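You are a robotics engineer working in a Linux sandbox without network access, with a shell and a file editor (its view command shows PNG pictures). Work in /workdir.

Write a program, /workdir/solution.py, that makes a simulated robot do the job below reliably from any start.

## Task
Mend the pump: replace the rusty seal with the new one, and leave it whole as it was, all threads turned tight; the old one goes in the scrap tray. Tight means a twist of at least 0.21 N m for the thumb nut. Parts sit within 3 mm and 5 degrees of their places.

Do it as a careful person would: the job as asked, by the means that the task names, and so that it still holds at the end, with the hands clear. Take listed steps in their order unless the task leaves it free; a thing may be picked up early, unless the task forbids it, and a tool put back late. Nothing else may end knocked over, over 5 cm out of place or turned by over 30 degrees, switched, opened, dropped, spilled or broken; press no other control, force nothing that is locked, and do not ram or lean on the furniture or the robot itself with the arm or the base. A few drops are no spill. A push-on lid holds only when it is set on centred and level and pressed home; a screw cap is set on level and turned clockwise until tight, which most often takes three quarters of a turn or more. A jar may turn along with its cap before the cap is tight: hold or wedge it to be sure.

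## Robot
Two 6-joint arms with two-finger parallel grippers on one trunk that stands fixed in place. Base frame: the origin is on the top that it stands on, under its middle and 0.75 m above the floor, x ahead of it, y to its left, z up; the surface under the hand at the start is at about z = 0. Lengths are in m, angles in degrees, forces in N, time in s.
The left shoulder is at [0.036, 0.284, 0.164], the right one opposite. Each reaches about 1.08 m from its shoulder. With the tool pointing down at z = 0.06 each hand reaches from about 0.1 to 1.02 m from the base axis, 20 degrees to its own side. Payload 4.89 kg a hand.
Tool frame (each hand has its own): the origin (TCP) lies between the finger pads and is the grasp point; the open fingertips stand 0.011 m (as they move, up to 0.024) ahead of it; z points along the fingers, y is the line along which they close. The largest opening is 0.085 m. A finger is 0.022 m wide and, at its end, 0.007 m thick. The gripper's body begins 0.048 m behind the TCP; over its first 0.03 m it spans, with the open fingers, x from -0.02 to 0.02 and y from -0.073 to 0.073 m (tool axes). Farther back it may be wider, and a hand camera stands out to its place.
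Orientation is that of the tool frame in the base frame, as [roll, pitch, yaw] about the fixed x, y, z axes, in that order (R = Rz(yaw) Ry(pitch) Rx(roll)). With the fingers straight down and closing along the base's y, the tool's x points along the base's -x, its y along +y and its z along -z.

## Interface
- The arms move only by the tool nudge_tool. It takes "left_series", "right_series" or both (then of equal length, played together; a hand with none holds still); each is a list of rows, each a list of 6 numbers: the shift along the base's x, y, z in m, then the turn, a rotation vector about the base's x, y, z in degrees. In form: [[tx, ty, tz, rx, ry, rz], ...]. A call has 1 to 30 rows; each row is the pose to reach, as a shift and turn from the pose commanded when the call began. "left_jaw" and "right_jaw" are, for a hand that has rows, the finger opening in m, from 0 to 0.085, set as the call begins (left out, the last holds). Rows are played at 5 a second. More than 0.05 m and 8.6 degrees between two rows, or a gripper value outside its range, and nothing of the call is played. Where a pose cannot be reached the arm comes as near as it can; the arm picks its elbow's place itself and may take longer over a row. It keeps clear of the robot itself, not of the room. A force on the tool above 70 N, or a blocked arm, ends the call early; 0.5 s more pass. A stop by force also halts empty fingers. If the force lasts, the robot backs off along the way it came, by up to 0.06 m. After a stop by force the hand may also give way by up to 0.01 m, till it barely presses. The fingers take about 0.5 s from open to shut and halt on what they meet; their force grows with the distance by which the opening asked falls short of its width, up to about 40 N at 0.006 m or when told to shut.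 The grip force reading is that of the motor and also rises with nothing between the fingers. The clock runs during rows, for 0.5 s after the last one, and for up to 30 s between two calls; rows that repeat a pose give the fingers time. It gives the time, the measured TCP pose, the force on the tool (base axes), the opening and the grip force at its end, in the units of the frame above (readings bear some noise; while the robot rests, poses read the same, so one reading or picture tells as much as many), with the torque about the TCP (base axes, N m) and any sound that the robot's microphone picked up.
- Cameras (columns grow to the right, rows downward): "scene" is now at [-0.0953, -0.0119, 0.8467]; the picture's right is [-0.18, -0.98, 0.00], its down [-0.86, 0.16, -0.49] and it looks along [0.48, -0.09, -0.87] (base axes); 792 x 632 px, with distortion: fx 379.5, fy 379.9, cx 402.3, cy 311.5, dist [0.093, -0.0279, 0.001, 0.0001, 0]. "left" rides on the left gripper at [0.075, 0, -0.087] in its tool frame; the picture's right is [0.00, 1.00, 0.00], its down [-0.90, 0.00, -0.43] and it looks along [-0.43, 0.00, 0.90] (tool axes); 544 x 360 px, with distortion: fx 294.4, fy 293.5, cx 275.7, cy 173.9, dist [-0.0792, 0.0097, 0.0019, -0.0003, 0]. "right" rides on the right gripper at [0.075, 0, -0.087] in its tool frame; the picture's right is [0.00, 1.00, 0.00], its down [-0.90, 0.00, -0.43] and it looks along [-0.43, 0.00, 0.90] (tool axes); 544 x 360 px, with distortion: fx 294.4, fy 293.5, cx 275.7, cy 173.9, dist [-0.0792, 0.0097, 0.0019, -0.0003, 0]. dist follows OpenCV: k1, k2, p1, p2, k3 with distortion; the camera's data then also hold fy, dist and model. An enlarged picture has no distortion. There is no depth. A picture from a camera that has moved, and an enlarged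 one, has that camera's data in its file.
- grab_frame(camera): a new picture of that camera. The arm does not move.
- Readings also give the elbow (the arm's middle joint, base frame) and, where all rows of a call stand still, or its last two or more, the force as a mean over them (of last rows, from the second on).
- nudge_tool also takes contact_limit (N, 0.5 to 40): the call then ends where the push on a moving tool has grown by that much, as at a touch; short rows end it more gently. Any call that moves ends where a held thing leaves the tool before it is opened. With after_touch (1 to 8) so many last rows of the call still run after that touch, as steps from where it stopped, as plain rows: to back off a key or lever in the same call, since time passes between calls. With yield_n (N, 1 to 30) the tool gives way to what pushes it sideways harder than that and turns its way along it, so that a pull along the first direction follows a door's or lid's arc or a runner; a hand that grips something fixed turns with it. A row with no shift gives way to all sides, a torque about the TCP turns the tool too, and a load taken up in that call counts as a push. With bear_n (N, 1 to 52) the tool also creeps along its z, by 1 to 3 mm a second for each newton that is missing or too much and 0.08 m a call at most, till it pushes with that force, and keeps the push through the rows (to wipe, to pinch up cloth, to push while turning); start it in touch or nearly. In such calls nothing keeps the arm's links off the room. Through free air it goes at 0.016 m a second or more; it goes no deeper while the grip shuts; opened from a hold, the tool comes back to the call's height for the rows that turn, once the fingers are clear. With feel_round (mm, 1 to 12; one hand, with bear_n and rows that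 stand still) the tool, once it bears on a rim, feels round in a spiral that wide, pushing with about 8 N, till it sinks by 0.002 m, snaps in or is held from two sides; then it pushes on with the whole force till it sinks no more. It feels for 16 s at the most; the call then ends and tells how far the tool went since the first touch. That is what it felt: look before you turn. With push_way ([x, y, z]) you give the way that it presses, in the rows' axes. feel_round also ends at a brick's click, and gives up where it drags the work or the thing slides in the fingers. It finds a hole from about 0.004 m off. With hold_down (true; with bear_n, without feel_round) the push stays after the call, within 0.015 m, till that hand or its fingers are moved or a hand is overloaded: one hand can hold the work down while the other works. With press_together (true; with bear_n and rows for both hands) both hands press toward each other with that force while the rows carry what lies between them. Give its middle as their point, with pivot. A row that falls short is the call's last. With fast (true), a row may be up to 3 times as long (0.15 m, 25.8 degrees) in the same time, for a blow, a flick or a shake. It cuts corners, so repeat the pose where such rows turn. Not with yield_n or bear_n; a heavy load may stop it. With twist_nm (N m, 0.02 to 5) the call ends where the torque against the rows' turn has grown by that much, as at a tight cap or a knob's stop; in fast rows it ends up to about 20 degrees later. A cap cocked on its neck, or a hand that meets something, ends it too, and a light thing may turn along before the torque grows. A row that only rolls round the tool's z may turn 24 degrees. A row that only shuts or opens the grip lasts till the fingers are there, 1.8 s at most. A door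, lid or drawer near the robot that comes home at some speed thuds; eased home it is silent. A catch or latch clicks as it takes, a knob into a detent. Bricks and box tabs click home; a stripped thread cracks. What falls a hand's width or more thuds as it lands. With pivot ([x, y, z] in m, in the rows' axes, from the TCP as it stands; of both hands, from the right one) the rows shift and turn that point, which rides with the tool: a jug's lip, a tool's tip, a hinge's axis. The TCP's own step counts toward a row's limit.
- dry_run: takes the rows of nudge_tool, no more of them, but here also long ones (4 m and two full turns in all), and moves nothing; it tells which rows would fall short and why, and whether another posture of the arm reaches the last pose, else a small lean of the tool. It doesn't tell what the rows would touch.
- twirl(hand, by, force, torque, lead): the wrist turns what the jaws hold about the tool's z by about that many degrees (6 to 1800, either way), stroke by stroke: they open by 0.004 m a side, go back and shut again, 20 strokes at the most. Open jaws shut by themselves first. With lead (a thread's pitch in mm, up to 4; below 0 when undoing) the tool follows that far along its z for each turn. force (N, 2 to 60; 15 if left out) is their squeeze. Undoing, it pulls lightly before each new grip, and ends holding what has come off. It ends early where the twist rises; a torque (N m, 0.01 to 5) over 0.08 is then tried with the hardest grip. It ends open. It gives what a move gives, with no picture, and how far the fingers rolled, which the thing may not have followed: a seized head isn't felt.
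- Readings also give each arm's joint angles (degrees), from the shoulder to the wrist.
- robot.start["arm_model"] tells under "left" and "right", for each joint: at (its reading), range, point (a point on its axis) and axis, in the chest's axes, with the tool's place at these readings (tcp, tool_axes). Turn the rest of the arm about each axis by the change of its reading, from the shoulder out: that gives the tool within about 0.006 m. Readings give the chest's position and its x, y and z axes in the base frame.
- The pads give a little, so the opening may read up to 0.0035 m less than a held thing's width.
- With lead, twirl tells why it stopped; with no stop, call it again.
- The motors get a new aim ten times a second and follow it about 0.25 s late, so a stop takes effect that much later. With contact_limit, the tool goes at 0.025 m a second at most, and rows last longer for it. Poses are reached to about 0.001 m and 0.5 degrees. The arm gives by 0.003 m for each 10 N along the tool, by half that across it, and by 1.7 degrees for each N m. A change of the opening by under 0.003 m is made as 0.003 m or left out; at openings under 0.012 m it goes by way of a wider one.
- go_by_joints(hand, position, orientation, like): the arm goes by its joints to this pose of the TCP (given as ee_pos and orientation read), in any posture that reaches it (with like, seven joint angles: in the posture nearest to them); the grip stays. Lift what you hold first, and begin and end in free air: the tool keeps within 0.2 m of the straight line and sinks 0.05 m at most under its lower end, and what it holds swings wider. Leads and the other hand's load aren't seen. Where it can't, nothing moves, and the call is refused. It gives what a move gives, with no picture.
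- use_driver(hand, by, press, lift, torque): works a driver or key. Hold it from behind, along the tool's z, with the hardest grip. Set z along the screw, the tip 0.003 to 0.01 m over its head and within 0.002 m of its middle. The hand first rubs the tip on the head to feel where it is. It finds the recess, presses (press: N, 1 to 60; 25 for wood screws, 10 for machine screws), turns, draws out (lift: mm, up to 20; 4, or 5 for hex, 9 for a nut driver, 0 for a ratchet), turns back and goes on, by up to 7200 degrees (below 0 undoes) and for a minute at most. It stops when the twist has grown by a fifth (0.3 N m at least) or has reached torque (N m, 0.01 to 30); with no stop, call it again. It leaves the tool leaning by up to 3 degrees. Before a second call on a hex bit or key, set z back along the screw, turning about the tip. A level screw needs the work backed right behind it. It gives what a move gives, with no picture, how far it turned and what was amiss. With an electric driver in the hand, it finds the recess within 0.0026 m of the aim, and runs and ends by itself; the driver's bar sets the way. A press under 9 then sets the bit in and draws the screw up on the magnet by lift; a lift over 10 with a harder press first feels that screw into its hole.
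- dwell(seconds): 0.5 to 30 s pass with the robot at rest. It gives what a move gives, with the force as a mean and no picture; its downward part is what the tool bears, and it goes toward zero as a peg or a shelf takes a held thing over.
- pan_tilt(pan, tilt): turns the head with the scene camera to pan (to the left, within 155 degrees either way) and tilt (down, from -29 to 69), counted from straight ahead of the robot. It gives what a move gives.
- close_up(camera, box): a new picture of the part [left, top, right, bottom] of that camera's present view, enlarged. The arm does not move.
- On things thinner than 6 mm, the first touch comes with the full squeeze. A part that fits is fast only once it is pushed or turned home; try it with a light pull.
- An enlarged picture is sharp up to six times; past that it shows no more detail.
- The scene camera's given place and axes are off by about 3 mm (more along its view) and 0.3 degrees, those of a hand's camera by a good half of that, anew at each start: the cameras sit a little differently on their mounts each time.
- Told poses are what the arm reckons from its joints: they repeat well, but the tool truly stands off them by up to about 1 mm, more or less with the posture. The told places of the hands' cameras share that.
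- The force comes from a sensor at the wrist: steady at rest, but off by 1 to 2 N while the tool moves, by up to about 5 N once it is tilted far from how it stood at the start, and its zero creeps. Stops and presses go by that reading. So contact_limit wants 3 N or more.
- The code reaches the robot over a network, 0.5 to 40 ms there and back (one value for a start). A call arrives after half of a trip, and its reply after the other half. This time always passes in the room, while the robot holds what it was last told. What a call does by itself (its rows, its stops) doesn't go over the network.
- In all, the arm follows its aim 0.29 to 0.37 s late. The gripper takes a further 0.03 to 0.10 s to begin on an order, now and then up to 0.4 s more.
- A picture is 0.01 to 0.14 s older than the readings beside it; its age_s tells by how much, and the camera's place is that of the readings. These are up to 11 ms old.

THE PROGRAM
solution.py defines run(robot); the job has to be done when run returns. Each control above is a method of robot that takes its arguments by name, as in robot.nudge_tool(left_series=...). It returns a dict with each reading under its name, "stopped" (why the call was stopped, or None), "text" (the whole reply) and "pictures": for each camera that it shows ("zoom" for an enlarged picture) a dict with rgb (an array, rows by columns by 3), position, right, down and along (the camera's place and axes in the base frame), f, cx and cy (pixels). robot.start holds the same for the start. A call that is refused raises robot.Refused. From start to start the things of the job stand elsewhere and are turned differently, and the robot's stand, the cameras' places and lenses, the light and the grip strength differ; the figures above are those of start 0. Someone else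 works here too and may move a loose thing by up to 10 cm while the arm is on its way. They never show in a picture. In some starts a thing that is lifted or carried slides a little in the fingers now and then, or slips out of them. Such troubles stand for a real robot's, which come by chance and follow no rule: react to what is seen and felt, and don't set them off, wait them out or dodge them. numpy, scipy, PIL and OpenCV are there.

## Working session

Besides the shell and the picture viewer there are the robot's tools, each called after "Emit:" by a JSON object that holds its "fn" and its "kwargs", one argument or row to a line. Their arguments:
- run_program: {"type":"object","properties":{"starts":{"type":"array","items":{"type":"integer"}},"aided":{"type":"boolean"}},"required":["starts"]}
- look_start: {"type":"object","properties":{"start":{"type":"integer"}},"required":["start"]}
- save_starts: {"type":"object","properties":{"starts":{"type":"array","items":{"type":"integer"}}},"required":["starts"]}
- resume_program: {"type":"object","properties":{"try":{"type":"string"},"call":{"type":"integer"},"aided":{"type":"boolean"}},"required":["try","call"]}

Start 0 reads:
time: 0.0
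left_ee_pos: [0.5228, 0.2034, 0.4006]
left_orientation: [180.0, 0.0, -180.0]
left_ft_force: [-0.1, 0.4, -0.1]
left_ft_torque: [-0.06, -0.01, 0.0]
left_finger_gap: 0.0853
left_finger_force: 0.0
left_joint angles: [9.9, 0.6, 0.0, 81.5, 82.2, 90.0, 9.9]
left_elbow: [0.0631, 0.4121, 0.5889]
right_ee_pos: [0.5131, -0.2822, 0.4002]
right_orientation: [-179.9, -0.1, -179.9]
right_ft_force: [0.2, 0.4, -0.2]
right_ft_torque: [-0.05, 0.04, 0.0]
right_finger_gap: 0.0853
right_finger_force: 0.1
right_joint angles: [0.5, -4.5, 0.0, 86.5, 81.9, 90.1, 0.5]
right_elbow: [0.0259, -0.4131, 0.5881]
chest position: [-0.0001, 0.0, 0.1639]
chest axes: [[1.0, 0.0, 0.0], [0.0, 1.0, 0.0], [0.0, 0.0, 1.0]]
head pan, tilt: [-10.4, 60.7]
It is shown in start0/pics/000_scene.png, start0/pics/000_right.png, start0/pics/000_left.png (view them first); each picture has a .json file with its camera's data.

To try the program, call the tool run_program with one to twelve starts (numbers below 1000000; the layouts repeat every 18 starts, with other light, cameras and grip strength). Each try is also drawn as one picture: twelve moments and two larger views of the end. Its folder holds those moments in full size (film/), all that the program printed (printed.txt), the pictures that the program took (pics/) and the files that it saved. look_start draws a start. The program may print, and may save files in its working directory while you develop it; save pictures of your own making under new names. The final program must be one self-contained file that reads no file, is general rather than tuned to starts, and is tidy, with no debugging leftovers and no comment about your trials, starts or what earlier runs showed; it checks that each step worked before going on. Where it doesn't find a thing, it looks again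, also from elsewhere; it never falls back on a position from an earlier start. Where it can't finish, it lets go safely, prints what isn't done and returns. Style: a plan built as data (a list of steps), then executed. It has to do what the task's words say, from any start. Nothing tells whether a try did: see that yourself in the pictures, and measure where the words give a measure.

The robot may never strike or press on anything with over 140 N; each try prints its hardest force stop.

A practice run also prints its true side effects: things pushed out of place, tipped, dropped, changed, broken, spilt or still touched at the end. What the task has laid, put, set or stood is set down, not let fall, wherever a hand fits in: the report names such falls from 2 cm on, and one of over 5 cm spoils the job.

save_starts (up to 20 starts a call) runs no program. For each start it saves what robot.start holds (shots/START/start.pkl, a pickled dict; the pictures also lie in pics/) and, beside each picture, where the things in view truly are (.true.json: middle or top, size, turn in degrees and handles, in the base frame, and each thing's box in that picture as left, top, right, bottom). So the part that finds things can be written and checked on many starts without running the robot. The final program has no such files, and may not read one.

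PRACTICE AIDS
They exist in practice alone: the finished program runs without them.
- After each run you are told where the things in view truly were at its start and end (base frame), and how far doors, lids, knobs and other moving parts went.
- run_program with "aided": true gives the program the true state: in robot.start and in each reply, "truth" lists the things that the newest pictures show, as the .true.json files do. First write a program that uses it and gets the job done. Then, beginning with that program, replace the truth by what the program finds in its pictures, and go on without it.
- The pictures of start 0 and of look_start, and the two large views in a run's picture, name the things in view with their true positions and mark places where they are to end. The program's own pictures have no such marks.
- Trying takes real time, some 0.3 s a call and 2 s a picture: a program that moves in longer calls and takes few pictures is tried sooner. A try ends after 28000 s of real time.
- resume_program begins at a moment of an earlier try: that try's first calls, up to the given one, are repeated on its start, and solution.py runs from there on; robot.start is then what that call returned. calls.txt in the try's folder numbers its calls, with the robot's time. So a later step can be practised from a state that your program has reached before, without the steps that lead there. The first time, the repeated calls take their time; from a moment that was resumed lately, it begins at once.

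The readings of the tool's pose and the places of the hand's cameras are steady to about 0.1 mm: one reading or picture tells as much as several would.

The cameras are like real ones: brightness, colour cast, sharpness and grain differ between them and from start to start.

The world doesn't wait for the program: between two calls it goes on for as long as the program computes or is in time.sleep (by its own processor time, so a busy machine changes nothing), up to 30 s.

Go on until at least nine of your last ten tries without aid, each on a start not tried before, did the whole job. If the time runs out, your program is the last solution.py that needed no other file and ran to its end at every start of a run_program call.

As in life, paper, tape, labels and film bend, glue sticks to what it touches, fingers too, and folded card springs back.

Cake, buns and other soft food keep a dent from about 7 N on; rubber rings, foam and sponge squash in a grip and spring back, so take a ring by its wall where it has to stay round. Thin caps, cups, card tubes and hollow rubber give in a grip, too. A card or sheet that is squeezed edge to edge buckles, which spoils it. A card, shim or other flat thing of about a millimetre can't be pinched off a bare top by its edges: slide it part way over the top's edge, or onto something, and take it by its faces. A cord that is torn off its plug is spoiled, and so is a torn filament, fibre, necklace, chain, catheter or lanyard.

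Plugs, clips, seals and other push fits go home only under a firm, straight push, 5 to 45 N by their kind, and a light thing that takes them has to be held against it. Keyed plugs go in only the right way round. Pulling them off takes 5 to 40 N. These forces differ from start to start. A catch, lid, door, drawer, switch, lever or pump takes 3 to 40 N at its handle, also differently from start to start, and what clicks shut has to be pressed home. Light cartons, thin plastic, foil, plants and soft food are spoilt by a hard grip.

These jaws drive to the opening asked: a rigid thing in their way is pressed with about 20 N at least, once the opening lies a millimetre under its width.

```bash
cd /workdir; ls -laR . | head -50; cat start0/pics/*.json; nproc; free -g
```

```text
.:
total 16
drwxr-xr-x  4 agent agent 4096 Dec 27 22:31 .
drwxr-xr-x 22 root  root  4096 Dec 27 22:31 ..
drwxr-xr-x  2 agent agent 4096 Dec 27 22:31 pics
drwxr-xr-x  3 agent agent 4096 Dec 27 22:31 start0

./pics:
total 8
drwxr-xr-x 2 agent agent 4096 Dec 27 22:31 .
drwxr-xr-x 4 agent agent 4096 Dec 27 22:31 ..

./start0:
total 12
drwxr-xr-x 3 agent agent 4096 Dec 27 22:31 .
drwxr-xr-x 4 agent agent 4096 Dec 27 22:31 ..
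drwxr-xr-x 2 agent agent 4096 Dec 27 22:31 pics

./start0/pics:
total 1096
drwxr-xr-x 2 agent agent   4096 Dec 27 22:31 .
drwxr-xr-x 3 agent agent   4096 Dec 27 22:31 ..
-rw-r--r-- 1 agent agent    275 Jan  1  1970 000_left.json
-rw-r--r-- 1 agent agent 259632 Jan  1  1970 000_left.png
-rw-r--r-- 1 agent agent    275 Jan  1  1970 000_right.json
-rw-r--r-- 1 agent agent 273468 Jan  1  1970 000_right.png
-rw-r--r-- 1 agent agent    275 Jan  1  1970 000_scene.json
-rw-r--r-- 1 agent agent 564536 Jan  1  1970 000_scene.png
{"position": [0.4479, 0.2032, 0.4882], "right": [0.0003, 1.0, -0.0019], "down": [0.9022, 0.0005, 0.4313], "along": [0.4313, -0.0018, -0.9022], "f": 294.4, "cx": 275.7, "cy": 173.9, "fy": 293.5, "dist": [-0.0792, 0.0097, 0.0019, -0.0003, 0], "model": "radial", "age_s": 0.092}{"position": [0.438, -0.2822, 0.4868], "right": [-0.0007, 1.0, -0.0032], "down": [0.9031, 0.002, 0.4295], "along": [0.4295, -0.0025, -0.9031], "f": 294.4, "cx": 275.7, "cy": 173.9, "fy": 293.5, "dist": [-0.0792, 0.0097, 0.0019, -0.0003, 0], "model": "radial", "age_s": 0.109}{"position": [-0.0953, -0.0119, 0.8467], "right": [-0.1799, -0.9837, 0.0], "down": [-0.858, 0.1569, -0.4892], "along": [0.4812, -0.088, -0.8722], "f": 379.5, "cx": 402.3, "cy": 311.5, "fy": 379.9, "dist": [0.093, -0.0279, 0.001, 0.0001, 0], "model": "radial", "age_s": 0.115}2
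               total        used        free      shared  buff/cache   available
Mem:               3           0           3           0           0           3
Swap:              0           0           0
```

View /workdir/start0/pics/000_scene.png

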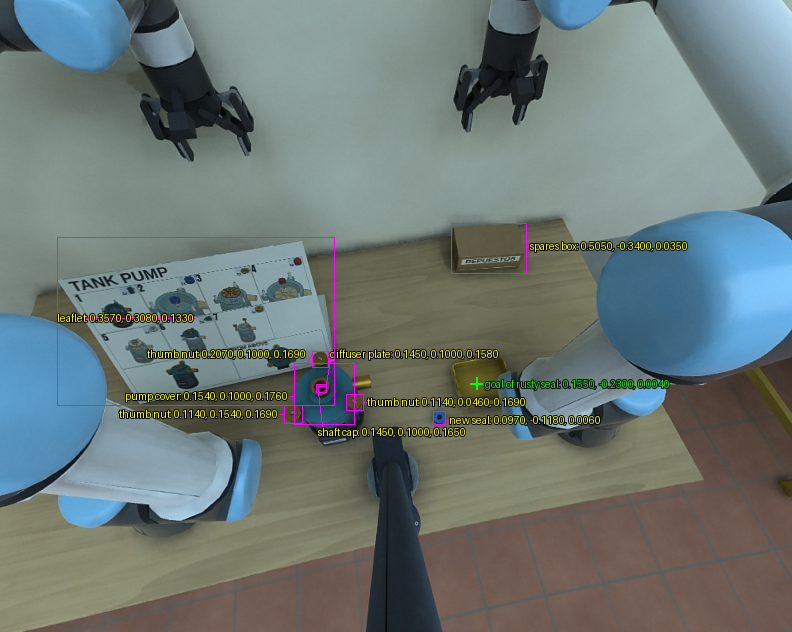

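View /workdir/start0/pics/000_right.png

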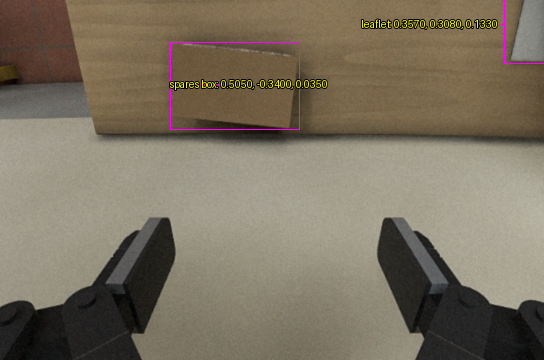

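View /workdir/start0/pics/000_left.png

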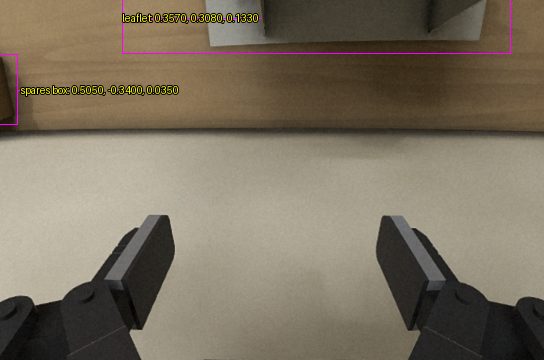

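Emit:
{"fn": "save_starts", "kwargs": {
  "starts": [0,1,2,3,4,5,6,7,8,9,10,11,12,13,14,15,16,17]
}}

```text
shots/0: start.pkl, pics/000_scene.true.json, pics/000_right.true.json, pics/000_left.true.json
shots/1: start.pkl, pics/000_scene.true.json, pics/000_right.true.json, pics/000_left.true.json
shots/2: start.pkl, pics/000_scene.true.json, pics/000_right.true.json, pics/000_left.true.json
shots/3: start.pkl, pics/000_scene.true.json, pics/000_right.true.json, pics/000_left.true.json
shots/4: start.pkl, pics/000_scene.true.json, pics/000_right.true.json, pics/000_left.true.json
shots/5: start.pkl, pics/000_scene.true.json, pics/000_right.true.json, pics/000_left.true.json
shots/6: start.pkl, pics/000_scene.true.json, pics/000_right.true.json, pics/000_left.true.json
shots/7: start.pkl, pics/000_scene.true.json, pics/000_right.true.json, pics/000_left.true.json
shots/8: start.pkl, pics/000_scene.true.json, pics/000_right.true.json, pics/000_left.true.json
shots/9: start.pkl, pics/000_scene.true.json, pics/000_right.true.json, pics/000_left.true.json
shots/10: start.pkl, pics/000_scene.true.json, pics/000_right.true.json, pics/000_left.true.json
shots/11: start.pkl, pics/000_scene.true.json, pics/000_right.true.json, pics/000_left.true.json
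shots/12: start.pkl, pics/000_scene.true.json, pics/000_right.true.json, pics/000_left.true.json
shots/13: start.pkl, pics/000_scene.true.json, pics/000_right.true.json, pics/000_left.true.json
shots/14: start.pkl, pics/000_scene.true.json, pics/000_right.true.json, pics/000_left.true.json
shots/15: start.pkl, pics/000_scene.true.json, pics/000_right.true.json, pics/000_left.true.json
shots/16: start.pkl, pics/000_scene.true.json, pics/000_right.true.json, pics/000_left.true.json
shots/17: start.pkl, pics/000_scene.true.json, pics/000_right.true.json, pics/000_left.true.json
```

Emit:
{"fn": "look_start", "kwargs": {
  "start": 1
}}

```text
time: 0.0
left_ee_pos: [0.3788, 0.0853, 0.4387]
left_orientation: [-180.0, -0.1, -180.0]
left_ft_force: [0.0, 0.0, 0.2]
left_ft_torque: [0.0, 0.0, 0.0]
left_finger_gap: 0.0852
left_finger_force: 0.1
left_joint angles: [29.6, -5.1, 0.0, 81.3, 76.1, 90.0, 29.6]
left_elbow: [0.0229, 0.433, 0.5871]
right_ee_pos: [0.5386, -0.3434, 0.3956]
right_orientation: [180.0, 0.0, -179.9]
right_ft_force: [-0.2, 0.2, 0.0]
right_ft_torque: [-0.04, -0.04, 0.0]
right_finger_gap: 0.0852
right_finger_force: 0.0
right_joint angles: [-7.0, -3.2, 0.0, 85.9, 82.8, 90.0, -7.0]
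right_elbow: [0.0379, -0.4101, 0.5881]
chest position: [-0.0001, 0.0002, 0.1641]
chest axes: [[1.0, 0.0004, 0.0], [-0.0004, 1.0, 0.0], [0.0, 0.0, 1.0]]
head pan, tilt: [-8.2, 65.5]
pictures: runs/002_start1/pics/000_scene.png, runs/002_start1/pics/000_right.png, runs/002_start1/pics/000_left.png
```

```bash
cd /workdir; ls -R shots/0; cat shots/0/pics/000_scene.true.json; python3 -c "
import pickle
d=pickle.load(open('shots/0/start.pkl','rb'))
for k,v in d.items():
    if k!='pictures': print(k,':',v)
for k,v in d['pictures'].items(): print(k,{a:(b if a!='rgb' else b.shape) for a,b in v.items()})
"; python3 -V; pip list 2>/dev/null
```

```text
shots/0:
pics
start.pkl

shots/0/pics:
000_left.json
000_left.png
000_left.true.json
000_right.json
000_right.png
000_right.true.json
000_scene.json
000_scene.png
000_scene.true.json
{"time_s": 0.0, "things": [{"name": "new seal", "centre": [0.097, -0.118, 0.006], "size": [0.026, 0.026, 0.012], "yaw": -12.0, "tilt": 0, "foot_top_z": [0.0, 0.012], "box": [433, 411, 445, 424]}, {"name": "diffuser plate", "centre": [0.145, 0.1, 0.158], "size": [0.082, 0.082, 0.022], "yaw": -90.0, "tilt": 0, "foot_top_z": [0.147, 0.169], "box": [316, 384, 326, 392]}, {"name": "pump cover", "centre": [0.154, 0.1, 0.176], "size": [0.127, 0.126, 0.044], "yaw": -90.0, "tilt": 0, "foot_top_z": [0.154, 0.198], "box": [294, 363, 354, 424]}, {"name": "shaft cap", "centre": [0.145, 0.1, 0.165], "size": [0.02, 0.02, 0.014], "yaw": -90.0, "tilt": 0, "foot_top_z": [0.157, 0.172], "box": [318, 386, 326, 392]}, {"name": "thumb nut", "centre": [0.207, 0.1, 0.169], "size": [0.028, 0.028, 0.016], "yaw": -90.0, "tilt": 0, "foot_top_z": [0.161, 0.177], "box": [312, 351, 328, 367]}, {"name": "thumb nut", "centre": [0.114, 0.154, 0.169], "size": [0.028, 0.028, 0.016], "yaw":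 -90.0, "tilt": 0, "foot_top_z": [0.161, 0.177], "box": [284, 405, 302, 423]}, {"name": "thumb nut", "centre": [0.114, 0.046, 0.169], "size": [0.028, 0.028, 0.016], "yaw": -90.0, "tilt": 0, "foot_top_z": [0.161, 0.177], "box": [346, 394, 363, 410]}, {"name": "pump scrap", "top": [0.155, -0.23, 0.004], "size": [0.114, 0.094], "yaw": -90.0}, {"name": "spares box", "centre": [0.505, -0.34, 0.035], "size": [0.17, 0.1, 0.07], "yaw": -96.0, "tilt": 0, "foot_top_z": [0.0, 0.07], "box": [451, 223, 526, 273]}, {"name": "leaflet", "centre": [0.357, 0.308, 0.133], "size": [0.42, 0.193, 0.265], "yaw": -88.0, "tilt": 0, "foot_top_z": [0.0, 0.265], "box": [57, 237, 334, 405]}]}stopped : None
text : time: 0.0
left_ee_pos: [0.5228, 0.2034, 0.4006]
left_orientation: [180.0, 0.0, -180.0]
left_ft_force: [-0.1, 0.4, -0.1]
left_ft_torque: [-0.06, -0.01, 0.0]
left_finger_gap: 0.0853
left_finger_force: 0.0
left_joint angles: [9.9, 0.6, 0.0, 81.5, 82.2, 90.0, 9.9]
left_elbow: [0.0631, 0.4121, 0.5889]
right_ee_pos: [0.5131, -0.2822, 0.4002]
right_orientation: [-179.9, -0.1, -179.9]
right_ft_force: [0.2, 0.4, -0.2]
right_ft_torque: [-0.05, 0.04, 0.0]
right_finger_gap: 0.0853
right_finger_force: 0.1
right_joint angles: [0.5, -4.5, 0.0, 86.5, 81.9, 90.1, 0.5]
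right_elbow: [0.0259, -0.4131, 0.5881]
chest position: [-0.0001, 0.0, 0.1639]
chest axes: [[1.0, 0.0, 0.0], [0.0, 1.0, 0.0], [0.0, 0.0, 1.0]]
head pan, tilt: [-10.4, 60.7]
time : 0.0
left_ee_pos : [0.5228, 0.2034, 0.4006]
left_orientation : [180.0, 0.0, -180.0]
left_ft_force : [-0.1, 0.4, -0.1]
left_ft_torque : [-0.06, -0.01, 0.0]
left_finger_gap : 0.0853
left_finger_force : 0.0
left_joint angles : [9.9, 0.6, 0.0, 81.5, 82.2, 90.0, 9.9]
left_elbow : [0.0631, 0.4121, 0.5889]
right_ee_pos : [0.5131, -0.2822, 0.4002]
right_orientation : [-179.9, -0.1, -179.9]
right_ft_force : [0.2, 0.4, -0.2]
right_ft_torque : [-0.05, 0.04, 0.0]
right_finger_gap : 0.0853
right_finger_force : 0.1
right_joint angles : [0.5, -4.5, 0.0, 86.5, 81.9, 90.1, 0.5]
right_elbow : [0.0259, -0.4131, 0.5881]
chest position : [-0.0001, 0.0, 0.1639]
chest axes : [[1.0, 0.0, 0.0], [0.0, 1.0, 0.0], [0.0, 0.0, 1.0]]
head pan, tilt : [-10.4, 60.7]
arm_model : {'left': {'at': [9.86, 0.62, 0.01, 81.55, 82.19, 89.98, 9.87], 'range': [[-170.0, 170.0], [-95.0, 112.0], [0.0, 0.0], [2.0, 164.0], [-66.0, 273.0], [-170.0, 170.0], [-175.0, 175.0]], 'point': [[0.06, 0.42, 0.0], [0.0364, 0.284, 0.0], [0.0364, 0.284, 0.0], [0.0633, 0.4123, 0.425], [0.4459, 0.3458, 0.4784], [0.4242, 0.2207, 0.4784], [0.5228, 0.2035, 0.3785]], 'axis': [[0.0, 0.0, -1.0], [0.1712, 0.9852, 0.0], [0.0, 0.0, 0.0], [0.1712, 0.9852, 0.0], [-0.1712, -0.9852, 0.0], [0.9852, -0.1712, 0.0005], [-0.0004, 0.0004, 1.0]], 'slides': [False, False, False, False, False, False, False], 'tcp': [0.5228, 0.2035, 0.2364], 'tool_axes': [[-1.0, -0.0002, -0.0004], [-0.0002, 1.0, -0.0004], [0.0004, -0.0004, -1.0]]}, 'right': {'at': [0.53, -4.52, 0.0, 86.53, 81.94, 90.11, 0.46], 'range': [[-170.0, 170.0], [-95.0, 112.0], [0.0, 0.0], [2.0, 164.0], [-66.0, 273.0], [-170.0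, 170.0], [-175.0, 175.0]], 'point': [[0.06, -0.42, 0.0], [0.0587, -0.282, 0.0], [0.0587, -0.282, 0.0], [0.0264, -0.4133, 0.4237], [0.4146, -0.4097, 0.4782], [0.4134, -0.2827, 0.4782], [0.5133, -0.282, 0.3781]], 'axis': [[0.0, 0.0, 1.0], [-0.0092, 1.0, 0.0], [0.0, 0.0, 0.0], [-0.0092, 1.0, 0.0], [0.0092, -1.0, 0.0], [-1.0, -0.0092, 0.0011], [-0.0011, -0.0019, -1.0]], 'slides': [False, False, False, False, False, False, False], 'tcp': [0.5131, -0.2823, 0.236], 'tool_axes': [[-1.0, -0.0012, 0.0011], [-0.0012, 1.0, -0.0019], [-0.0011, -0.0019, -1.0]]}}
scene {'position': array([-0.0953, -0.0119,  0.8467]), 'right': array([-0.1799, -0.9837,  0.    ]), 'down': array([-0.858 ,  0.1569, -0.4892]), 'along': array([ 0.4812, -0.088 , -0.8722]), 'f': 379.5, 'cx': 402.3, 'cy': 311.5, 'fy': 379.9, 'dist': array([ 0.093 , -0.0279,  0.001 ,  0.0001,  0.    ]), 'model': 'radial', 'age_s': 0.115, 'rgb': (632, 792, 3)}
right {'position': array([ 0.438 , -0.2822,  0.4868]), 'right': array([-7.0e-04,  1.0e+00, -3.2e-03]), 'down': array([0.9031, 0.002 , 0.4295]), 'along': array([ 0.4295, -0.0025, -0.9031]), 'f': 294.4, 'cx': 275.7, 'cy': 173.9, 'fy': 293.5, 'dist': array([-0.0792,  0.0097,  0.0019, -0.0003,  0.    ]), 'model': 'radial', 'age_s': 0.109, 'rgb': (360, 544, 3)}
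left {'position': array([0.4479, 0.2032, 0.4882]), 'right': array([ 3.0e-04,  1.0e+00, -1.9e-03]), 'down': array([9.022e-01, 5.000e-04, 4.313e-01]), 'along': array([ 0.4313, -0.0018, -0.9022]), 'f': 294.4, 'cx': 275.7, 'cy': 173.9, 'fy': 293.5, 'dist': array([-0.0792,  0.0097,  0.0019, -0.0003,  0.    ]), 'model': 'radial', 'age_s': 0.092, 'rgb': (360, 544, 3)}
Python 3.13.15
```

View /workdir/runs/002_start1/pics/000_scene.png

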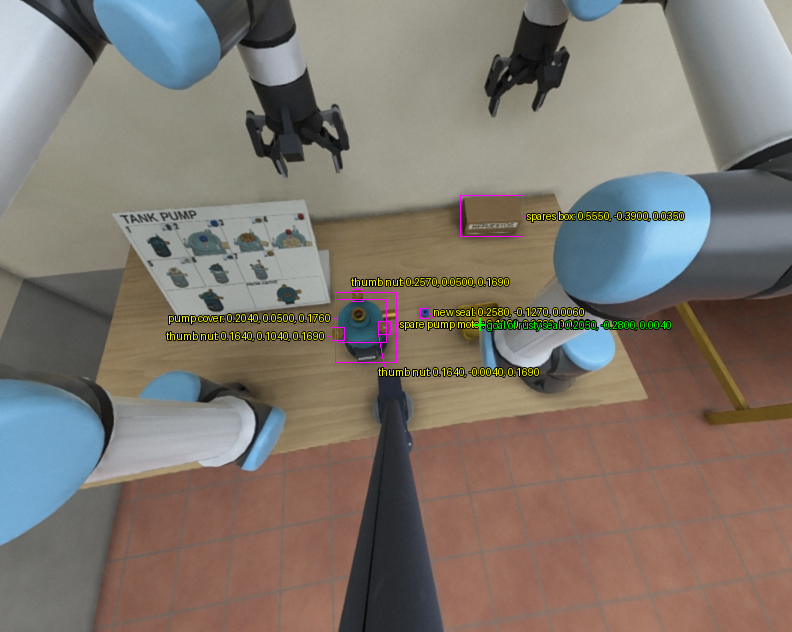

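```bash
cd /workdir; python3 -c "
import json,pickle
for s in range(18):
    t=json.load(open(f'shots/{s}/pics/000_scene.true.json'))
    d=pickle.load(open(f'shots/{s}/start.pkl','rb'))
    print('---',s,d['left_ee_pos'],d['right_ee_pos'],d['head pan, tilt'],d['chest position'], d['arm_model']['left']['point'][0], d['arm_model']['right']['point'][0])
    for x in t['things']:
        print('  ',x['name'],x.get('centre',x.get('top')),x['size'],x['yaw'],x.get('foot_top_z'))
"
cat > solution.py <<'E'
def run(robot):
    r=robot.close_up(camera='scene',box=[50,230,340,410])
    print(r['text'])
    r=robot.close_up(camera='scene',box=[60,250,200,350])
    r=robot.close_up(camera='scene',box=[180,230,320,330])
    r=robot.close_up(camera='scene',box=[100,310,240,410])
    r=robot.close_up(camera='scene',box=[200,300,340,400])
    r=robot.close_up(camera='scene',box=[270,340,400,450])
    r=robot.close_up(camera='scene',box=[400,340,530,450])
    print({k:v for k,v in r['pictures']['zoom'].items() if k!='rgb'}, r['pictures']['zoom']['rgb'].shape)
E
```

```text
--- 0 [0.5228, 0.2034, 0.4006] [0.5131, -0.2822, 0.4002] [-10.4, 60.7] [-0.0001, 0.0, 0.1639] [0.06, 0.42, 0.0] [0.06, -0.42, 0.0]
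   new seal [0.097, -0.118, 0.006] [0.026, 0.026, 0.012] -12.0 [0.0, 0.012]
   diffuser plate [0.145, 0.1, 0.158] [0.082, 0.082, 0.022] -90.0 [0.147, 0.169]
   pump cover [0.154, 0.1, 0.176] [0.127, 0.126, 0.044] -90.0 [0.154, 0.198]
   shaft cap [0.145, 0.1, 0.165] [0.02, 0.02, 0.014] -90.0 [0.157, 0.172]
   thumb nut [0.207, 0.1, 0.169] [0.028, 0.028, 0.016] -90.0 [0.161, 0.177]
   thumb nut [0.114, 0.154, 0.169] [0.028, 0.028, 0.016] -90.0 [0.161, 0.177]
   thumb nut [0.114, 0.046, 0.169] [0.028, 0.028, 0.016] -90.0 [0.161, 0.177]
   pump scrap [0.155, -0.23, 0.004] [0.114, 0.094] -90.0 None
   spares box [0.505, -0.34, 0.035] [0.17, 0.1, 0.07] -96.0 [0.0, 0.07]
   leaflet [0.357, 0.308, 0.133] [0.42, 0.193, 0.265] -88.0 [0.0, 0.265]
--- 1 [0.3788, 0.0853, 0.4387] [0.5386, -0.3434, 0.3956] [-8.2, 65.5] [-0.0001, 0.0002, 0.1641] [0.06, 0.42, 0.0] [0.06, -0.42, 0.0]
   new seal [0.258, -0.127, 0.006] [0.026, 0.026, 0.012] 113.0 [0.0, 0.012]
   pump cover [0.204, 0.05, 0.176] [0.127, 0.126, 0.044] -90.0 [0.154, 0.198]
   thumb nut [0.257, 0.05, 0.169] [0.028, 0.028, 0.016] -90.0 [0.161, 0.177]
   thumb nut [0.164, 0.104, 0.169] [0.028, 0.028, 0.016] -90.0 [0.161, 0.177]
   thumb nut [0.164, -0.004, 0.169] [0.028, 0.028, 0.016] -90.0 [0.161, 0.177]
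   pump scrap [0.205, -0.28, 0.004] [0.114, 0.094] -90.0 None
   spares box [0.555, -0.39, 0.035] [0.17, 0.1, 0.07] -96.0 [0.0, 0.07]
   spare pump motor [0.196, 0.039, 0.09] [0.15, 0.142, 0.179] -90.0 [0.0, 0.179]Traceback (most recent call last):
  File "<string>", line 6, in <module>
    print('---',s,d['left_ee_pos'],d['right_ee_pos'],d['head pan, tilt'],d['chest position'], d['arm_model']['left']['point'][0], d['arm_model']['right']['point'][0])
                                                     ~^^^^^^^^^^^^^^^^^^
KeyError: 'head pan, tilt'
```

Emit:
{"fn": "run_program", "kwargs": {
  "starts": [0],
  "aided": true
}}

```text
start 0: the program ran to its end; ended at 0 s after 7 calls; force stops 0; side effects: none; picture: runs/003_start0/film.png
truly, at the start (base frame, m): new seal middle [0.097, -0.118, 0.006], turned -12.0 degrees; diffuser plate middle [0.145, 0.1, 0.158], turned -90.0 degrees; pump cover middle [0.154, 0.1, 0.176], turned -90.0 degrees; shaft cap middle [0.145, 0.1, 0.165], turned -90.0 degrees; thumb nut middle [0.207, 0.1, 0.169], turned -90.0 degrees; thumb nut middle [0.114, 0.154, 0.169], turned -90.0 degrees; thumb nut middle [0.114, 0.046, 0.169], turned -90.0 degrees; pump scrap top [0.155, -0.23, 0.004], turned -90.0 degrees; spares box middle [0.505, -0.34, 0.035], turned -96.0 degrees; leaflet middle [0.357, 0.308, 0.133], turned -88.0 degrees
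truly, at the end (base frame, m): new seal middle [0.097, -0.118, 0.006], turned -12.0 degrees; diffuser plate middle [0.145, 0.1, 0.158], turned -90.0 degrees; pump cover middle [0.154, 0.1, 0.176], turned -90.0 degrees; shaft cap middle [0.145, 0.1, 0.165], turned -90.0 degrees; thumb nut middle [0.207, 0.1, 0.169], turned -90.0 degrees; thumb nut middle [0.114, 0.154, 0.169], turned -90.0 degrees; thumb nut middle [0.114, 0.046, 0.169], turned -90.0 degrees; pump scrap top [0.155, -0.23, 0.004], turned -90.0 degrees; spares box middle [0.505, -0.34, 0.035], turned -96.0 degrees; leaflet middle [0.357, 0.308, 0.133], turned -88.0 degrees
2.91 times; it has an f, cx and cy of its own
{'position': array([-0.0953, -0.0119,  0.8467]), 'right': array([-0.1799, -0.9837,  0.    ]), 'down': array([-0.858 ,  0.1569, -0.4892]), 'along': array([ 0.4812, -0.088 , -0.8722]), 'f': 2211.6, 'cx': 34.5, 'cy': -163.8, 'age_s': 0.093} (632, 792, 3)
```

```bash
cd /workdir; ls -R runs/003_start0; cat runs/003_start0/printed.txt runs/003_start0/calls.txt; python3 -c "
import json,pickle
for s in range(18):
    t=json.load(open(f'shots/{s}/pics/000_scene.true.json'))
    d=pickle.load(open(f'shots/{s}/start.pkl','rb'))
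    print('---',s,d['left_ee_pos'],d['right_ee_pos'],d.get('head pan, tilt'),d['chest position'], d['arm_model']['left']['point'][0], d['arm_model']['right']['point'][0], d['pictures']['scene']['position'])
    for x in t['things']:
        print('  ',x['name'],x.get('centre',x.get('top')),x['size'],x['yaw'],x.get('foot_top_z'))
"
```

```text
runs/003_start0:
calls.txt
film
film.png
pics
printed.txt
solution.py

runs/003_start0/film:
00_0s.png
01_0s.png
02_0s.png
03_0s.png
04_0s.png
05_0s.png
06_0s.png
07_0s.png
08_0s.png
09_0s.png
10_0s.png
11_0s.png

runs/003_start0/pics:
000_left.json
000_left.png
000_right.json
000_right.png
000_scene.json
000_scene.png
001_zoom.json
001_zoom.png
002_zoom.json
002_zoom.png
003_zoom.json
003_zoom.png
004_zoom.json
004_zoom.png
005_zoom.json
005_zoom.png
006_zoom.json
006_zoom.png
007_zoom.json
007_zoom.png
2.91 times; it has an f, cx and cy of its own
{'position': array([-0.0953, -0.0119,  0.8467]), 'right': array([-0.1799, -0.9837,  0.    ]), 'down': array([-0.858 ,  0.1569, -0.4892]), 'along': array([ 0.4812, -0.088 , -0.8722]), 'f': 2211.6, 'cx': 34.5, 'cy': -163.8, 'age_s': 0.093} (632, 792, 3)
1 0.1 s close_up
2 0.1 s close_up
3 0.1 s close_up
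4 0.1 s close_up
5 0.1 s close_up
6 0.2 s close_up
7 0.2 s close_up
--- 0 [0.5228, 0.2034, 0.4006] [0.5131, -0.2822, 0.4002] [-10.4, 60.7] [-0.0001, 0.0, 0.1639] [0.06, 0.42, 0.0] [0.06, -0.42, 0.0] [-0.0953 -0.0119  0.8467]
   new seal [0.097, -0.118, 0.006] [0.026, 0.026, 0.012] -12.0 [0.0, 0.012]
   diffuser plate [0.145, 0.1, 0.158] [0.082, 0.082, 0.022] -90.0 [0.147, 0.169]
   pump cover [0.154, 0.1, 0.176] [0.127, 0.126, 0.044] -90.0 [0.154, 0.198]
   shaft cap [0.145, 0.1, 0.165] [0.02, 0.02, 0.014] -90.0 [0.157, 0.172]
   thumb nut [0.207, 0.1, 0.169] [0.028, 0.028, 0.016] -90.0 [0.161, 0.177]
   thumb nut [0.114, 0.154, 0.169] [0.028, 0.028, 0.016] -90.0 [0.161, 0.177]
   thumb nut [0.114, 0.046, 0.169] [0.028, 0.028, 0.016] -90.0 [0.161, 0.177]
   pump scrap [0.155, -0.23, 0.004] [0.114, 0.094] -90.0 None
   spares box [0.505, -0.34, 0.035] [0.17, 0.1, 0.07] -96.0 [0.0, 0.07]
   leaflet [0.357, 0.308, 0.133] [0.42, 0.193, 0.265] -88.0 [0.0, 0.265]
--- 1 [0.3788, 0.0853, 0.4387] [0.5386, -0.3434, 0.3956] [-8.2, 65.5] [-0.0001, 0.0002, 0.1641] [0.06, 0.42, 0.0] [0.06, -0.42, 0.0] [-0.1005 -0.0086  0.8415]
   new seal [0.258, -0.127, 0.006] [0.026, 0.026, 0.012] 113.0 [0.0, 0.012]
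   pump cover [0.204, 0.05, 0.176] [0.127, 0.126, 0.044] -90.0 [0.154, 0.198]
   thumb nut [0.257, 0.05, 0.169] [0.028, 0.028, 0.016] -90.0 [0.161, 0.177]
   thumb nut [0.164, 0.104, 0.169] [0.028, 0.028, 0.016] -90.0 [0.161, 0.177]
   thumb nut [0.164, -0.004, 0.169] [0.028, 0.028, 0.016] -90.0 [0.161, 0.177]
   pump scrap [0.205, -0.28, 0.004] [0.114, 0.094] -90.0 None
   spares box [0.555, -0.39, 0.035] [0.17, 0.1, 0.07] -96.0 [0.0, 0.07]
   spare pump motor [0.196, 0.039, 0.09] [0.15, 0.142, 0.179] -90.0 [0.0, 0.179]
--- 2 [0.4139, 0.47, 0.4426] [0.3876, 0.0242, 0.353] None [-0.0001, -0.0001, 0.1639] [0.06, 0.42, 0.0] [0.06, -0.42, 0.0] [-0.2898  0.1135  1.4294]
   new seal [0.088, 0.171, 0.006] [0.026, 0.026, 0.012] -123.0 [0.0, 0.012]
   diffuser plate [0.195, 0.1, 0.158] [0.082, 0.082, 0.022] -90.0 [0.147, 0.169]
   pump cover [0.204, 0.1, 0.176] [0.127, 0.126, 0.044] -90.0 [0.154, 0.198]
   shaft cap [0.195, 0.1, 0.165] [0.02, 0.02, 0.014] -90.0 [0.157, 0.172]
   thumb nut [0.257, 0.1, 0.169] [0.028, 0.028, 0.016] -90.0 [0.161, 0.177]
   thumb nut [0.164, 0.154, 0.169] [0.028, 0.028, 0.016] -90.0 [0.161, 0.177]
   thumb nut [0.164, 0.046, 0.169] [0.028, 0.028, 0.016] -90.0 [0.161, 0.177]
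   spare pump motor [0.196, 0.089, 0.09] [0.15, 0.142, 0.179] -90.0 [0.0, 0.179]
   leaflet [0.422, 0.36, 0.133] [0.42, 0.193, 0.265] -94.0 [0.0, 0.265]
   scrap tray [0.167, -0.083, 0.014] [0.12, 0.1, 0.028] -124.0 [0.0, 0.028]
--- 3 [0.4698, 0.5597, 0.4193] [0.3804, 0.0752, 0.3813] None [0.0, -0.0001, 0.1642] [0.06, 0.42, 0.0] [0.06, -0.42, 0.0] [-0.2552 -0.0855  1.4666]
   new seal [0.344, 0.208, 0.006] [0.026, 0.026, 0.012] 106.0 [0.0, 0.012]
   pump cover [0.204, 0.15, 0.176] [0.127, 0.126, 0.044] -90.0 [0.154, 0.198]
   shaft cap [0.195, 0.15, 0.165] [0.02, 0.02, 0.014] -90.0 [0.157, 0.172]
   thumb nut [0.257, 0.15, 0.169] [0.028, 0.028, 0.016] -90.0 [0.161, 0.177]
   thumb nut [0.164, 0.204, 0.169] [0.028, 0.028, 0.016] -90.0 [0.161, 0.177]
   thumb nut [0.164, 0.096, 0.169] [0.028, 0.028, 0.016] -90.0 [0.161, 0.177]
   pump scrap [0.089, -0.119, 0.004] [0.114, 0.094] 14.0 None
   spare pump motor [0.196, 0.139, 0.09] [0.15, 0.142, 0.179] -90.0 [0.0, 0.179]
   leaflet [0.5, 0.313, 0.133] [0.42, 0.193, 0.265] -89.0 [0.0, 0.265]
--- 4 [0.5133, 0.2259, 0.3926] [0.4434, -0.1695, 0.4436] None [-0.0001, 0.0, 0.164] [0.06, 0.42, 0.0] [0.06, -0.42, 0.0] [-0.0218  0.0667  1.0982]
   new seal [0.258, -0.096, 0.006] [0.026, 0.026, 0.012] 155.0 [0.0, 0.012]
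   diffuser plate [0.195, 0.1, 0.158] [0.082, 0.082, 0.022] -90.0 [0.147, 0.169]
   pump cover [0.204, 0.1, 0.176] [0.127, 0.126, 0.044] -90.0 [0.154, 0.198]
   shaft cap [0.195, 0.1, 0.165] [0.02, 0.02, 0.014] -90.0 [0.157, 0.172]
   thumb nut [0.257, 0.1, 0.169] [0.028, 0.028, 0.016] -90.0 [0.161, 0.177]
   thumb nut [0.164, 0.154, 0.169] [0.028, 0.028, 0.016] -90.0 [0.161, 0.177]
   thumb nut [0.164, 0.046, 0.169] [0.028, 0.028, 0.016] -90.0 [0.161, 0.177]
   pump scrap [0.205, -0.23, 0.004] [0.114, 0.094] -90.0 None
   leaflet [0.466, 0.287, 0.133] [0.42, 0.193, 0.265] -71.0 [0.0, 0.265]
--- 5 [0.5183, 0.2915, 0.4191] [0.458, -0.1263, 0.4003] None [-0.0, -0.0, 0.1639] [0.06, 0.42, 0.0] [0.06, -0.42, 0.0] [-0.1206  0.1638  1.1483]
   new seal [0.031, -0.206, 0.006] [0.026, 0.026, 0.012] -1.0 [0.0, 0.012]
   diffuser plate [0.195, 0.1, 0.158] [0.082, 0.082, 0.022] -90.0 [0.147, 0.169]
   pump cover [0.204, 0.1, 0.176] [0.127, 0.126, 0.044] -90.0 [0.154, 0.198]
   shaft cap [0.195, 0.1, 0.165] [0.02, 0.02, 0.014] -90.0 [0.157, 0.172]
   thumb nut [0.257, 0.1, 0.169] [0.028, 0.028, 0.016] -90.0 [0.161, 0.177]
   thumb nut [0.164, 0.154, 0.169] [0.028, 0.028, 0.016] -90.0 [0.161, 0.177]
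   thumb nut [0.164, 0.046, 0.169] [0.028, 0.028, 0.016] -90.0 [0.161, 0.177]
   pump scrap [0.215, -0.095, 0.004] [0.114, 0.094] -32.0 None
   leaflet [0.467, 0.293, 0.133] [0.42, 0.193, 0.265] -88.0 [0.0, 0.265]
   spares box [0.555, -0.34, 0.035] [0.17, 0.1, 0.07] -96.0 [0.0, 0.07]
--- 6 [0.4901, 0.2737, 0.4001] [0.4388, -0.181, 0.4302] None [0.0, -0.0001, 0.1641] [0.06, 0.42, 0.0] [0.06, -0.42, 0.0] [-0.1645  0.1323  1.0989]
   new seal [0.265, -0.06, 0.006] [0.026, 0.026, 0.012] 152.0 [0.0, 0.012]
   diffuser plate [0.195, 0.1, 0.158] [0.082, 0.082, 0.022] -90.0 [0.147, 0.169]
   pump cover [0.204, 0.1, 0.176] [0.127, 0.126, 0.044] -90.0 [0.154, 0.198]
   shaft cap [0.195, 0.1, 0.165] [0.02, 0.02, 0.014] -90.0 [0.157, 0.172]
   thumb nut [0.257, 0.1, 0.169] [0.028, 0.028, 0.016] -90.0 [0.161, 0.177]
   thumb nut [0.164, 0.154, 0.169] [0.028, 0.028, 0.016] -90.0 [0.161, 0.177]
   thumb nut [0.164, 0.046, 0.169] [0.028, 0.028, 0.016] -90.0 [0.161, 0.177]
   pump scrap [0.205, -0.23, 0.004] [0.114, 0.094] -90.0 None
   leaflet [0.454, 0.359, 0.133] [0.42, 0.193, 0.265] -92.0 [0.0, 0.265]
   spares box [0.555, -0.34, 0.035] [0.17, 0.1, 0.07] -96.0 [0.0, 0.07]
--- 7 [0.4885, 0.2759, 0.4459] [0.5382, -0.1576, 0.382] None [0.0002, -0.0001, 0.1641] [0.06, 0.42, 0.0] [0.06, -0.42, 0.0] [-0.105   0.1624  1.1108]
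   new seal [0.064, -0.064, 0.006] [0.026, 0.026, 0.012] 81.0 [0.0, 0.012]
   diffuser plate [0.195, 0.1, 0.158] [0.082, 0.082, 0.022] -90.0 [0.147, 0.169]
   pump cover [0.204, 0.1, 0.176] [0.127, 0.126, 0.044] -90.0 [0.154, 0.198]
   shaft cap [0.195, 0.1, 0.165] [0.02, 0.02, 0.014] -90.0 [0.157, 0.172]
   thumb nut [0.257, 0.1, 0.169] [0.028, 0.028, 0.016] -90.0 [0.161, 0.177]
   thumb nut [0.164, 0.154, 0.169] [0.028, 0.028, 0.016] -90.0 [0.161, 0.177]
   thumb nut [0.164, 0.046, 0.169] [0.028, 0.028, 0.016] -90.0 [0.161, 0.177]
   pump scrap [0.205, -0.23, 0.004] [0.114, 0.094] -90.0 None
   leaflet [0.46, 0.359, 0.133] [0.42, 0.193, 0.265] -75.0 [0.0, 0.265]
   spares box [0.555, -0.34, 0.035] [0.17, 0.1, 0.07] -96.0 [0.0, 0.07]
--- 8 [0.4952, 0.2638, 0.4402] [0.376, -0.0977, 0.4789] None [0.0, -0.0001, 0.1641] [0.06, 0.42, 0.0] [0.06, -0.42, 0.0] [-0.1184 -0.054   1.1168]
   new seal [0.209, -0.073, 0.006] [0.026, 0.026, 0.012] 122.0 [0.0, 0.012]
   diffuser plate [0.195, 0.1, 0.158] [0.082, 0.082, 0.022] -90.0 [0.147, 0.169]
   pump cover [0.204, 0.1, 0.176] [0.127, 0.126, 0.044] -90.0 [0.154, 0.198]
   shaft cap [0.195, 0.1, 0.165] [0.02, 0.02, 0.014] -90.0 [0.157, 0.172]
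   thumb nut [0.257, 0.1, 0.169] [0.028, 0.028, 0.016] -90.0 [0.161, 0.177]
   thumb nut [0.164, 0.154, 0.169] [0.028, 0.028, 0.016] -90.0 [0.161, 0.177]
   thumb nut [0.164, 0.046, 0.169] [0.028, 0.028, 0.016] -90.0 [0.161, 0.177]
   pump scrap [0.205, -0.23, 0.004] [0.114, 0.094] -90.0 None
   leaflet [0.393, 0.45, 0.133] [0.42, 0.193, 0.265] -80.0 [0.0, 0.265]
--- 9 [0.5056, 0.2427, 0.3819] [0.5208, -0.2084, 0.3814] None [0.0002, -0.0002, 0.164] [0.06, 0.42, 0.0] [0.06, -0.42, 0.0] [-0.0751  0.0706  1.17  ]
   new seal [0.079, -0.116, 0.006] [0.026, 0.026, 0.012] -50.0 [0.0, 0.012]
   diffuser plate [0.195, 0.1, 0.158] [0.082, 0.082, 0.022] -90.0 [0.147, 0.169]
   pump cover [0.204, 0.1, 0.176] [0.127, 0.126, 0.044] -90.0 [0.154, 0.198]
   shaft cap [0.195, 0.1, 0.165] [0.02, 0.02, 0.014] -90.0 [0.157, 0.172]
   thumb nut [0.257, 0.1, 0.169] [0.028, 0.028, 0.016] -90.0 [0.161, 0.177]
   thumb nut [0.164, 0.154, 0.169] [0.028, 0.028, 0.016] -90.0 [0.161, 0.177]
   thumb nut [0.164, 0.046, 0.169] [0.028, 0.028, 0.016] -90.0 [0.161, 0.177]
   pump scrap [0.205, -0.23, 0.004] [0.114, 0.094] -90.0 None
   leaflet [0.526, 0.34, 0.133] [0.42, 0.193, 0.265] -89.0 [0.0, 0.265]
   spares box [0.555, -0.34, 0.035] [0.17, 0.1, 0.07] -96.0 [0.0, 0.07]
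--- 10 [0.572, 0.3053, 0.4001] [0.4541, -0.1387, 0.3981] None [-0.0001, 0.0, 0.164] [0.06, 0.42, 0.0] [0.06, -0.42, 0.0] [-0.2137  0.0306  1.4274]
   new seal [0.211, -0.228, 0.006] [0.026, 0.026, 0.012] -67.0 [0.0, 0.012]
   diffuser plate [0.195, 0.1, 0.158] [0.082, 0.082, 0.022] -90.0 [0.147, 0.169]
   pump cover [0.204, 0.1, 0.176] [0.127, 0.126, 0.044] -90.0 [0.154, 0.198]
   shaft cap [0.195, 0.1, 0.165] [0.02, 0.02, 0.014] -90.0 [0.157, 0.172]
   thumb nut [0.257, 0.1, 0.169] [0.028, 0.028, 0.016] -90.0 [0.161, 0.177]
   thumb nut [0.164, 0.154, 0.169] [0.028, 0.028, 0.016] -90.0 [0.161, 0.177]
   thumb nut [0.164, 0.046, 0.169] [0.028, 0.028, 0.016] -90.0 [0.161, 0.177]
   pump scrap [0.201, -0.108, 0.004] [0.114, 0.094] 179.0 None
   leaflet [0.482, 0.39, 0.133] [0.42, 0.193, 0.265] -90.0 [0.0, 0.265]
   spares box [0.555, -0.34, 0.035] [0.17, 0.1, 0.07] -96.0 [0.0, 0.07]
--- 11 [0.4494, 0.1524, 0.4081] [0.4138, -0.2323, 0.4756] None [-0.0001, -0.0002, 0.1641] [0.06, 0.42, 0.0] [0.06, -0.42, 0.0] [-0.088   0.855   0.7797]
   new seal [0.385, 0.012, 0.006] [0.026, 0.026, 0.012] 63.0 [0.0, 0.012]
   pump cover [0.154, 0.05, 0.176] [0.127, 0.126, 0.044] -90.0 [0.154, 0.198]
   thumb nut [0.207, 0.05, 0.169] [0.028, 0.028, 0.016] -90.0 [0.161, 0.177]
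   thumb nut [0.114, 0.104, 0.169] [0.028, 0.028, 0.016] -90.0 [0.161, 0.177]
   thumb nut [0.114, -0.004, 0.169] [0.028, 0.028, 0.016] -90.0 [0.161, 0.177]
   leaflet [0.374, 0.328, 0.133] [0.42, 0.193, 0.265] -91.0 [0.0, 0.265]
--- 12 [0.5887, 0.4251, 0.3763] [0.468, -0.0795, 0.4323] None [-0.0001, 0.0, 0.1641] [0.06, 0.42, 0.0] [0.06, -0.42, 0.0] [-0.3116  0.6515  0.8445]
   new seal [0.075, 0.145, 0.006] [0.026, 0.026, 0.012] 147.0 [0.0, 0.012]
   pump cover [0.204, 0.1, 0.176] [0.127, 0.126, 0.044] -90.0 [0.154, 0.198]
   thumb nut [0.164, 0.154, 0.169] [0.028, 0.028, 0.016] -90.0 [0.161, 0.177]
   thumb nut [0.164, 0.046, 0.169] [0.028, 0.028, 0.016] -90.0 [0.161, 0.177]
   pump scrap [0.205, -0.23, 0.004] [0.114, 0.094] -90.0 None
   leaflet [0.432, 0.371, 0.133] [0.42, 0.193, 0.265] -78.0 [0.0, 0.265]
--- 13 [0.5411, 0.4539, 0.387] [0.4675, -0.0772, 0.4173] [1.2, 66.4] [0.0002, -0.0001, 0.1639] [0.06, 0.42, 0.0] [0.06, -0.42, 0.0] [-0.101   0.0013  0.8405]
   new seal [0.327, -0.037, 0.006] [0.026, 0.026, 0.012] -18.0 [0.0, 0.012]
   pump cover [0.204, 0.15, 0.176] [0.127, 0.126, 0.044] -90.0 [0.154, 0.198]
   thumb nut [0.257, 0.15, 0.169] [0.028, 0.028, 0.016] -90.0 [0.161, 0.177]
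   thumb nut [0.164, 0.204, 0.169] [0.028, 0.028, 0.016] -90.0 [0.161, 0.177]
   thumb nut [0.164, 0.096, 0.169] [0.028, 0.028, 0.016] -90.0 [0.161, 0.177]
   pump scrap [0.205, -0.18, 0.004] [0.114, 0.094] -90.0 None
   leaflet [0.39, 0.486, 0.133] [0.42, 0.193, 0.265] -87.0 [0.0, 0.265]
   spares box [0.555, -0.29, 0.035] [0.17, 0.1, 0.07] -96.0 [0.0, 0.07]
--- 14 [0.3865, -0.0383, 0.4715] [0.5133, -0.2818, 0.4335] None [-0.0001, -0.0001, 0.1642] [0.06, 0.42, 0.0] [0.06, -0.42, 0.0] [-0.4506 -0.5025  0.8324]
   new seal [-0.002, -0.194, 0.006] [0.026, 0.026, 0.012] -136.0 [0.0, 0.012]
   pump cover [0.154, 0.0, 0.176] [0.127, 0.126, 0.044] -90.0 [0.154, 0.198]
   thumb nut [0.207, 0.0, 0.169] [0.028, 0.028, 0.016] -90.0 [0.161, 0.177]
   thumb nut [0.114, 0.054, 0.169] [0.028, 0.028, 0.016] -90.0 [0.161, 0.177]
   thumb nut [0.114, -0.054, 0.169] [0.028, 0.028, 0.016] -90.0 [0.161, 0.177]
   spares box [0.505, -0.44, 0.035] [0.17, 0.1, 0.07] -96.0 [0.0, 0.07]
--- 15 [0.5131, 0.5032, 0.396] [0.388, -0.015, 0.4534] None [-0.0001, -0.0001, 0.1638] [0.06, 0.42, 0.0] [0.06, -0.42, 0.0] [ 0.0028 -0.7043  0.6171]
   new seal [0.216, -0.006, 0.006] [0.026, 0.026, 0.012] 140.0 [0.0, 0.012]
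   pump cover [0.204, 0.15, 0.176] [0.127, 0.126, 0.044] -90.0 [0.154, 0.198]
   thumb nut [0.257, 0.15, 0.169] [0.028, 0.028, 0.016] -90.0 [0.161, 0.177]
   thumb nut [0.164, 0.204, 0.169] [0.028, 0.028, 0.016] -90.0 [0.161, 0.177]
   thumb nut [0.164, 0.096, 0.169] [0.028, 0.028, 0.016] -90.0 [0.161, 0.177]
   pump scrap [0.077, -0.146, 0.004] [0.114, 0.094] -166.0 None
   leaflet [0.427, 0.461, 0.133] [0.42, 0.193, 0.265] -73.0 [0.0, 0.265]
--- 16 [0.4881, 0.2772, 0.4433] [0.4333, -0.1932, 0.4423] [-7.0, 69.5] [0.0, -0.0, 0.1638] [0.06, 0.42, 0.0] [0.06, -0.42, 0.0] [-0.1055 -0.0068  0.8374]
   new seal [0.072, 0.093, 0.006] [0.026, 0.026, 0.012] 169.0 [0.0, 0.012]
   pump cover [0.204, 0.05, 0.176] [0.127, 0.126, 0.044] -90.0 [0.154, 0.198]
   thumb nut [0.257, 0.05, 0.169] [0.028, 0.028, 0.016] -90.0 [0.161, 0.177]
   thumb nut [0.164, 0.104, 0.169] [0.028, 0.028, 0.016] -90.0 [0.161, 0.177]
   thumb nut [0.164, -0.004, 0.169] [0.028, 0.028, 0.016] -90.0 [0.161, 0.177]
   pump scrap [0.205, -0.28, 0.004] [0.114, 0.094] -90.0 None
   leaflet [0.423, 0.216, 0.133] [0.42, 0.193, 0.265] -92.0 [0.0, 0.265]
--- 17 [0.5176, 0.2154, 0.3855] [0.4551, -0.1356, 0.4042] None [-0.0001, 0.0001, 0.1641] [0.06, 0.42, 0.0] [0.06, -0.42, 0.0] [-0.3792 -0.4096  0.7407]
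   new seal [0.271, -0.1, 0.006] [0.026, 0.026, 0.012] -28.0 [0.0, 0.012]
   pump cover [0.204, 0.1, 0.176] [0.127, 0.126, 0.044] -90.0 [0.154, 0.198]
   thumb nut [0.257, 0.1, 0.169] [0.028, 0.028, 0.016] -90.0 [0.161, 0.177]
   thumb nut [0.164, 0.154, 0.169] [0.028, 0.028, 0.016] -90.0 [0.161, 0.177]
   thumb nut [0.164, 0.046, 0.169] [0.028, 0.028, 0.016] -90.0 [0.161, 0.177]
   leaflet [0.442, 0.392, 0.133] [0.42, 0.193, 0.265] -103.0 [0.0, 0.265]
   spares box [0.555, -0.34, 0.035] [0.17, 0.1, 0.07] -96.0 [0.0, 0.07]
```

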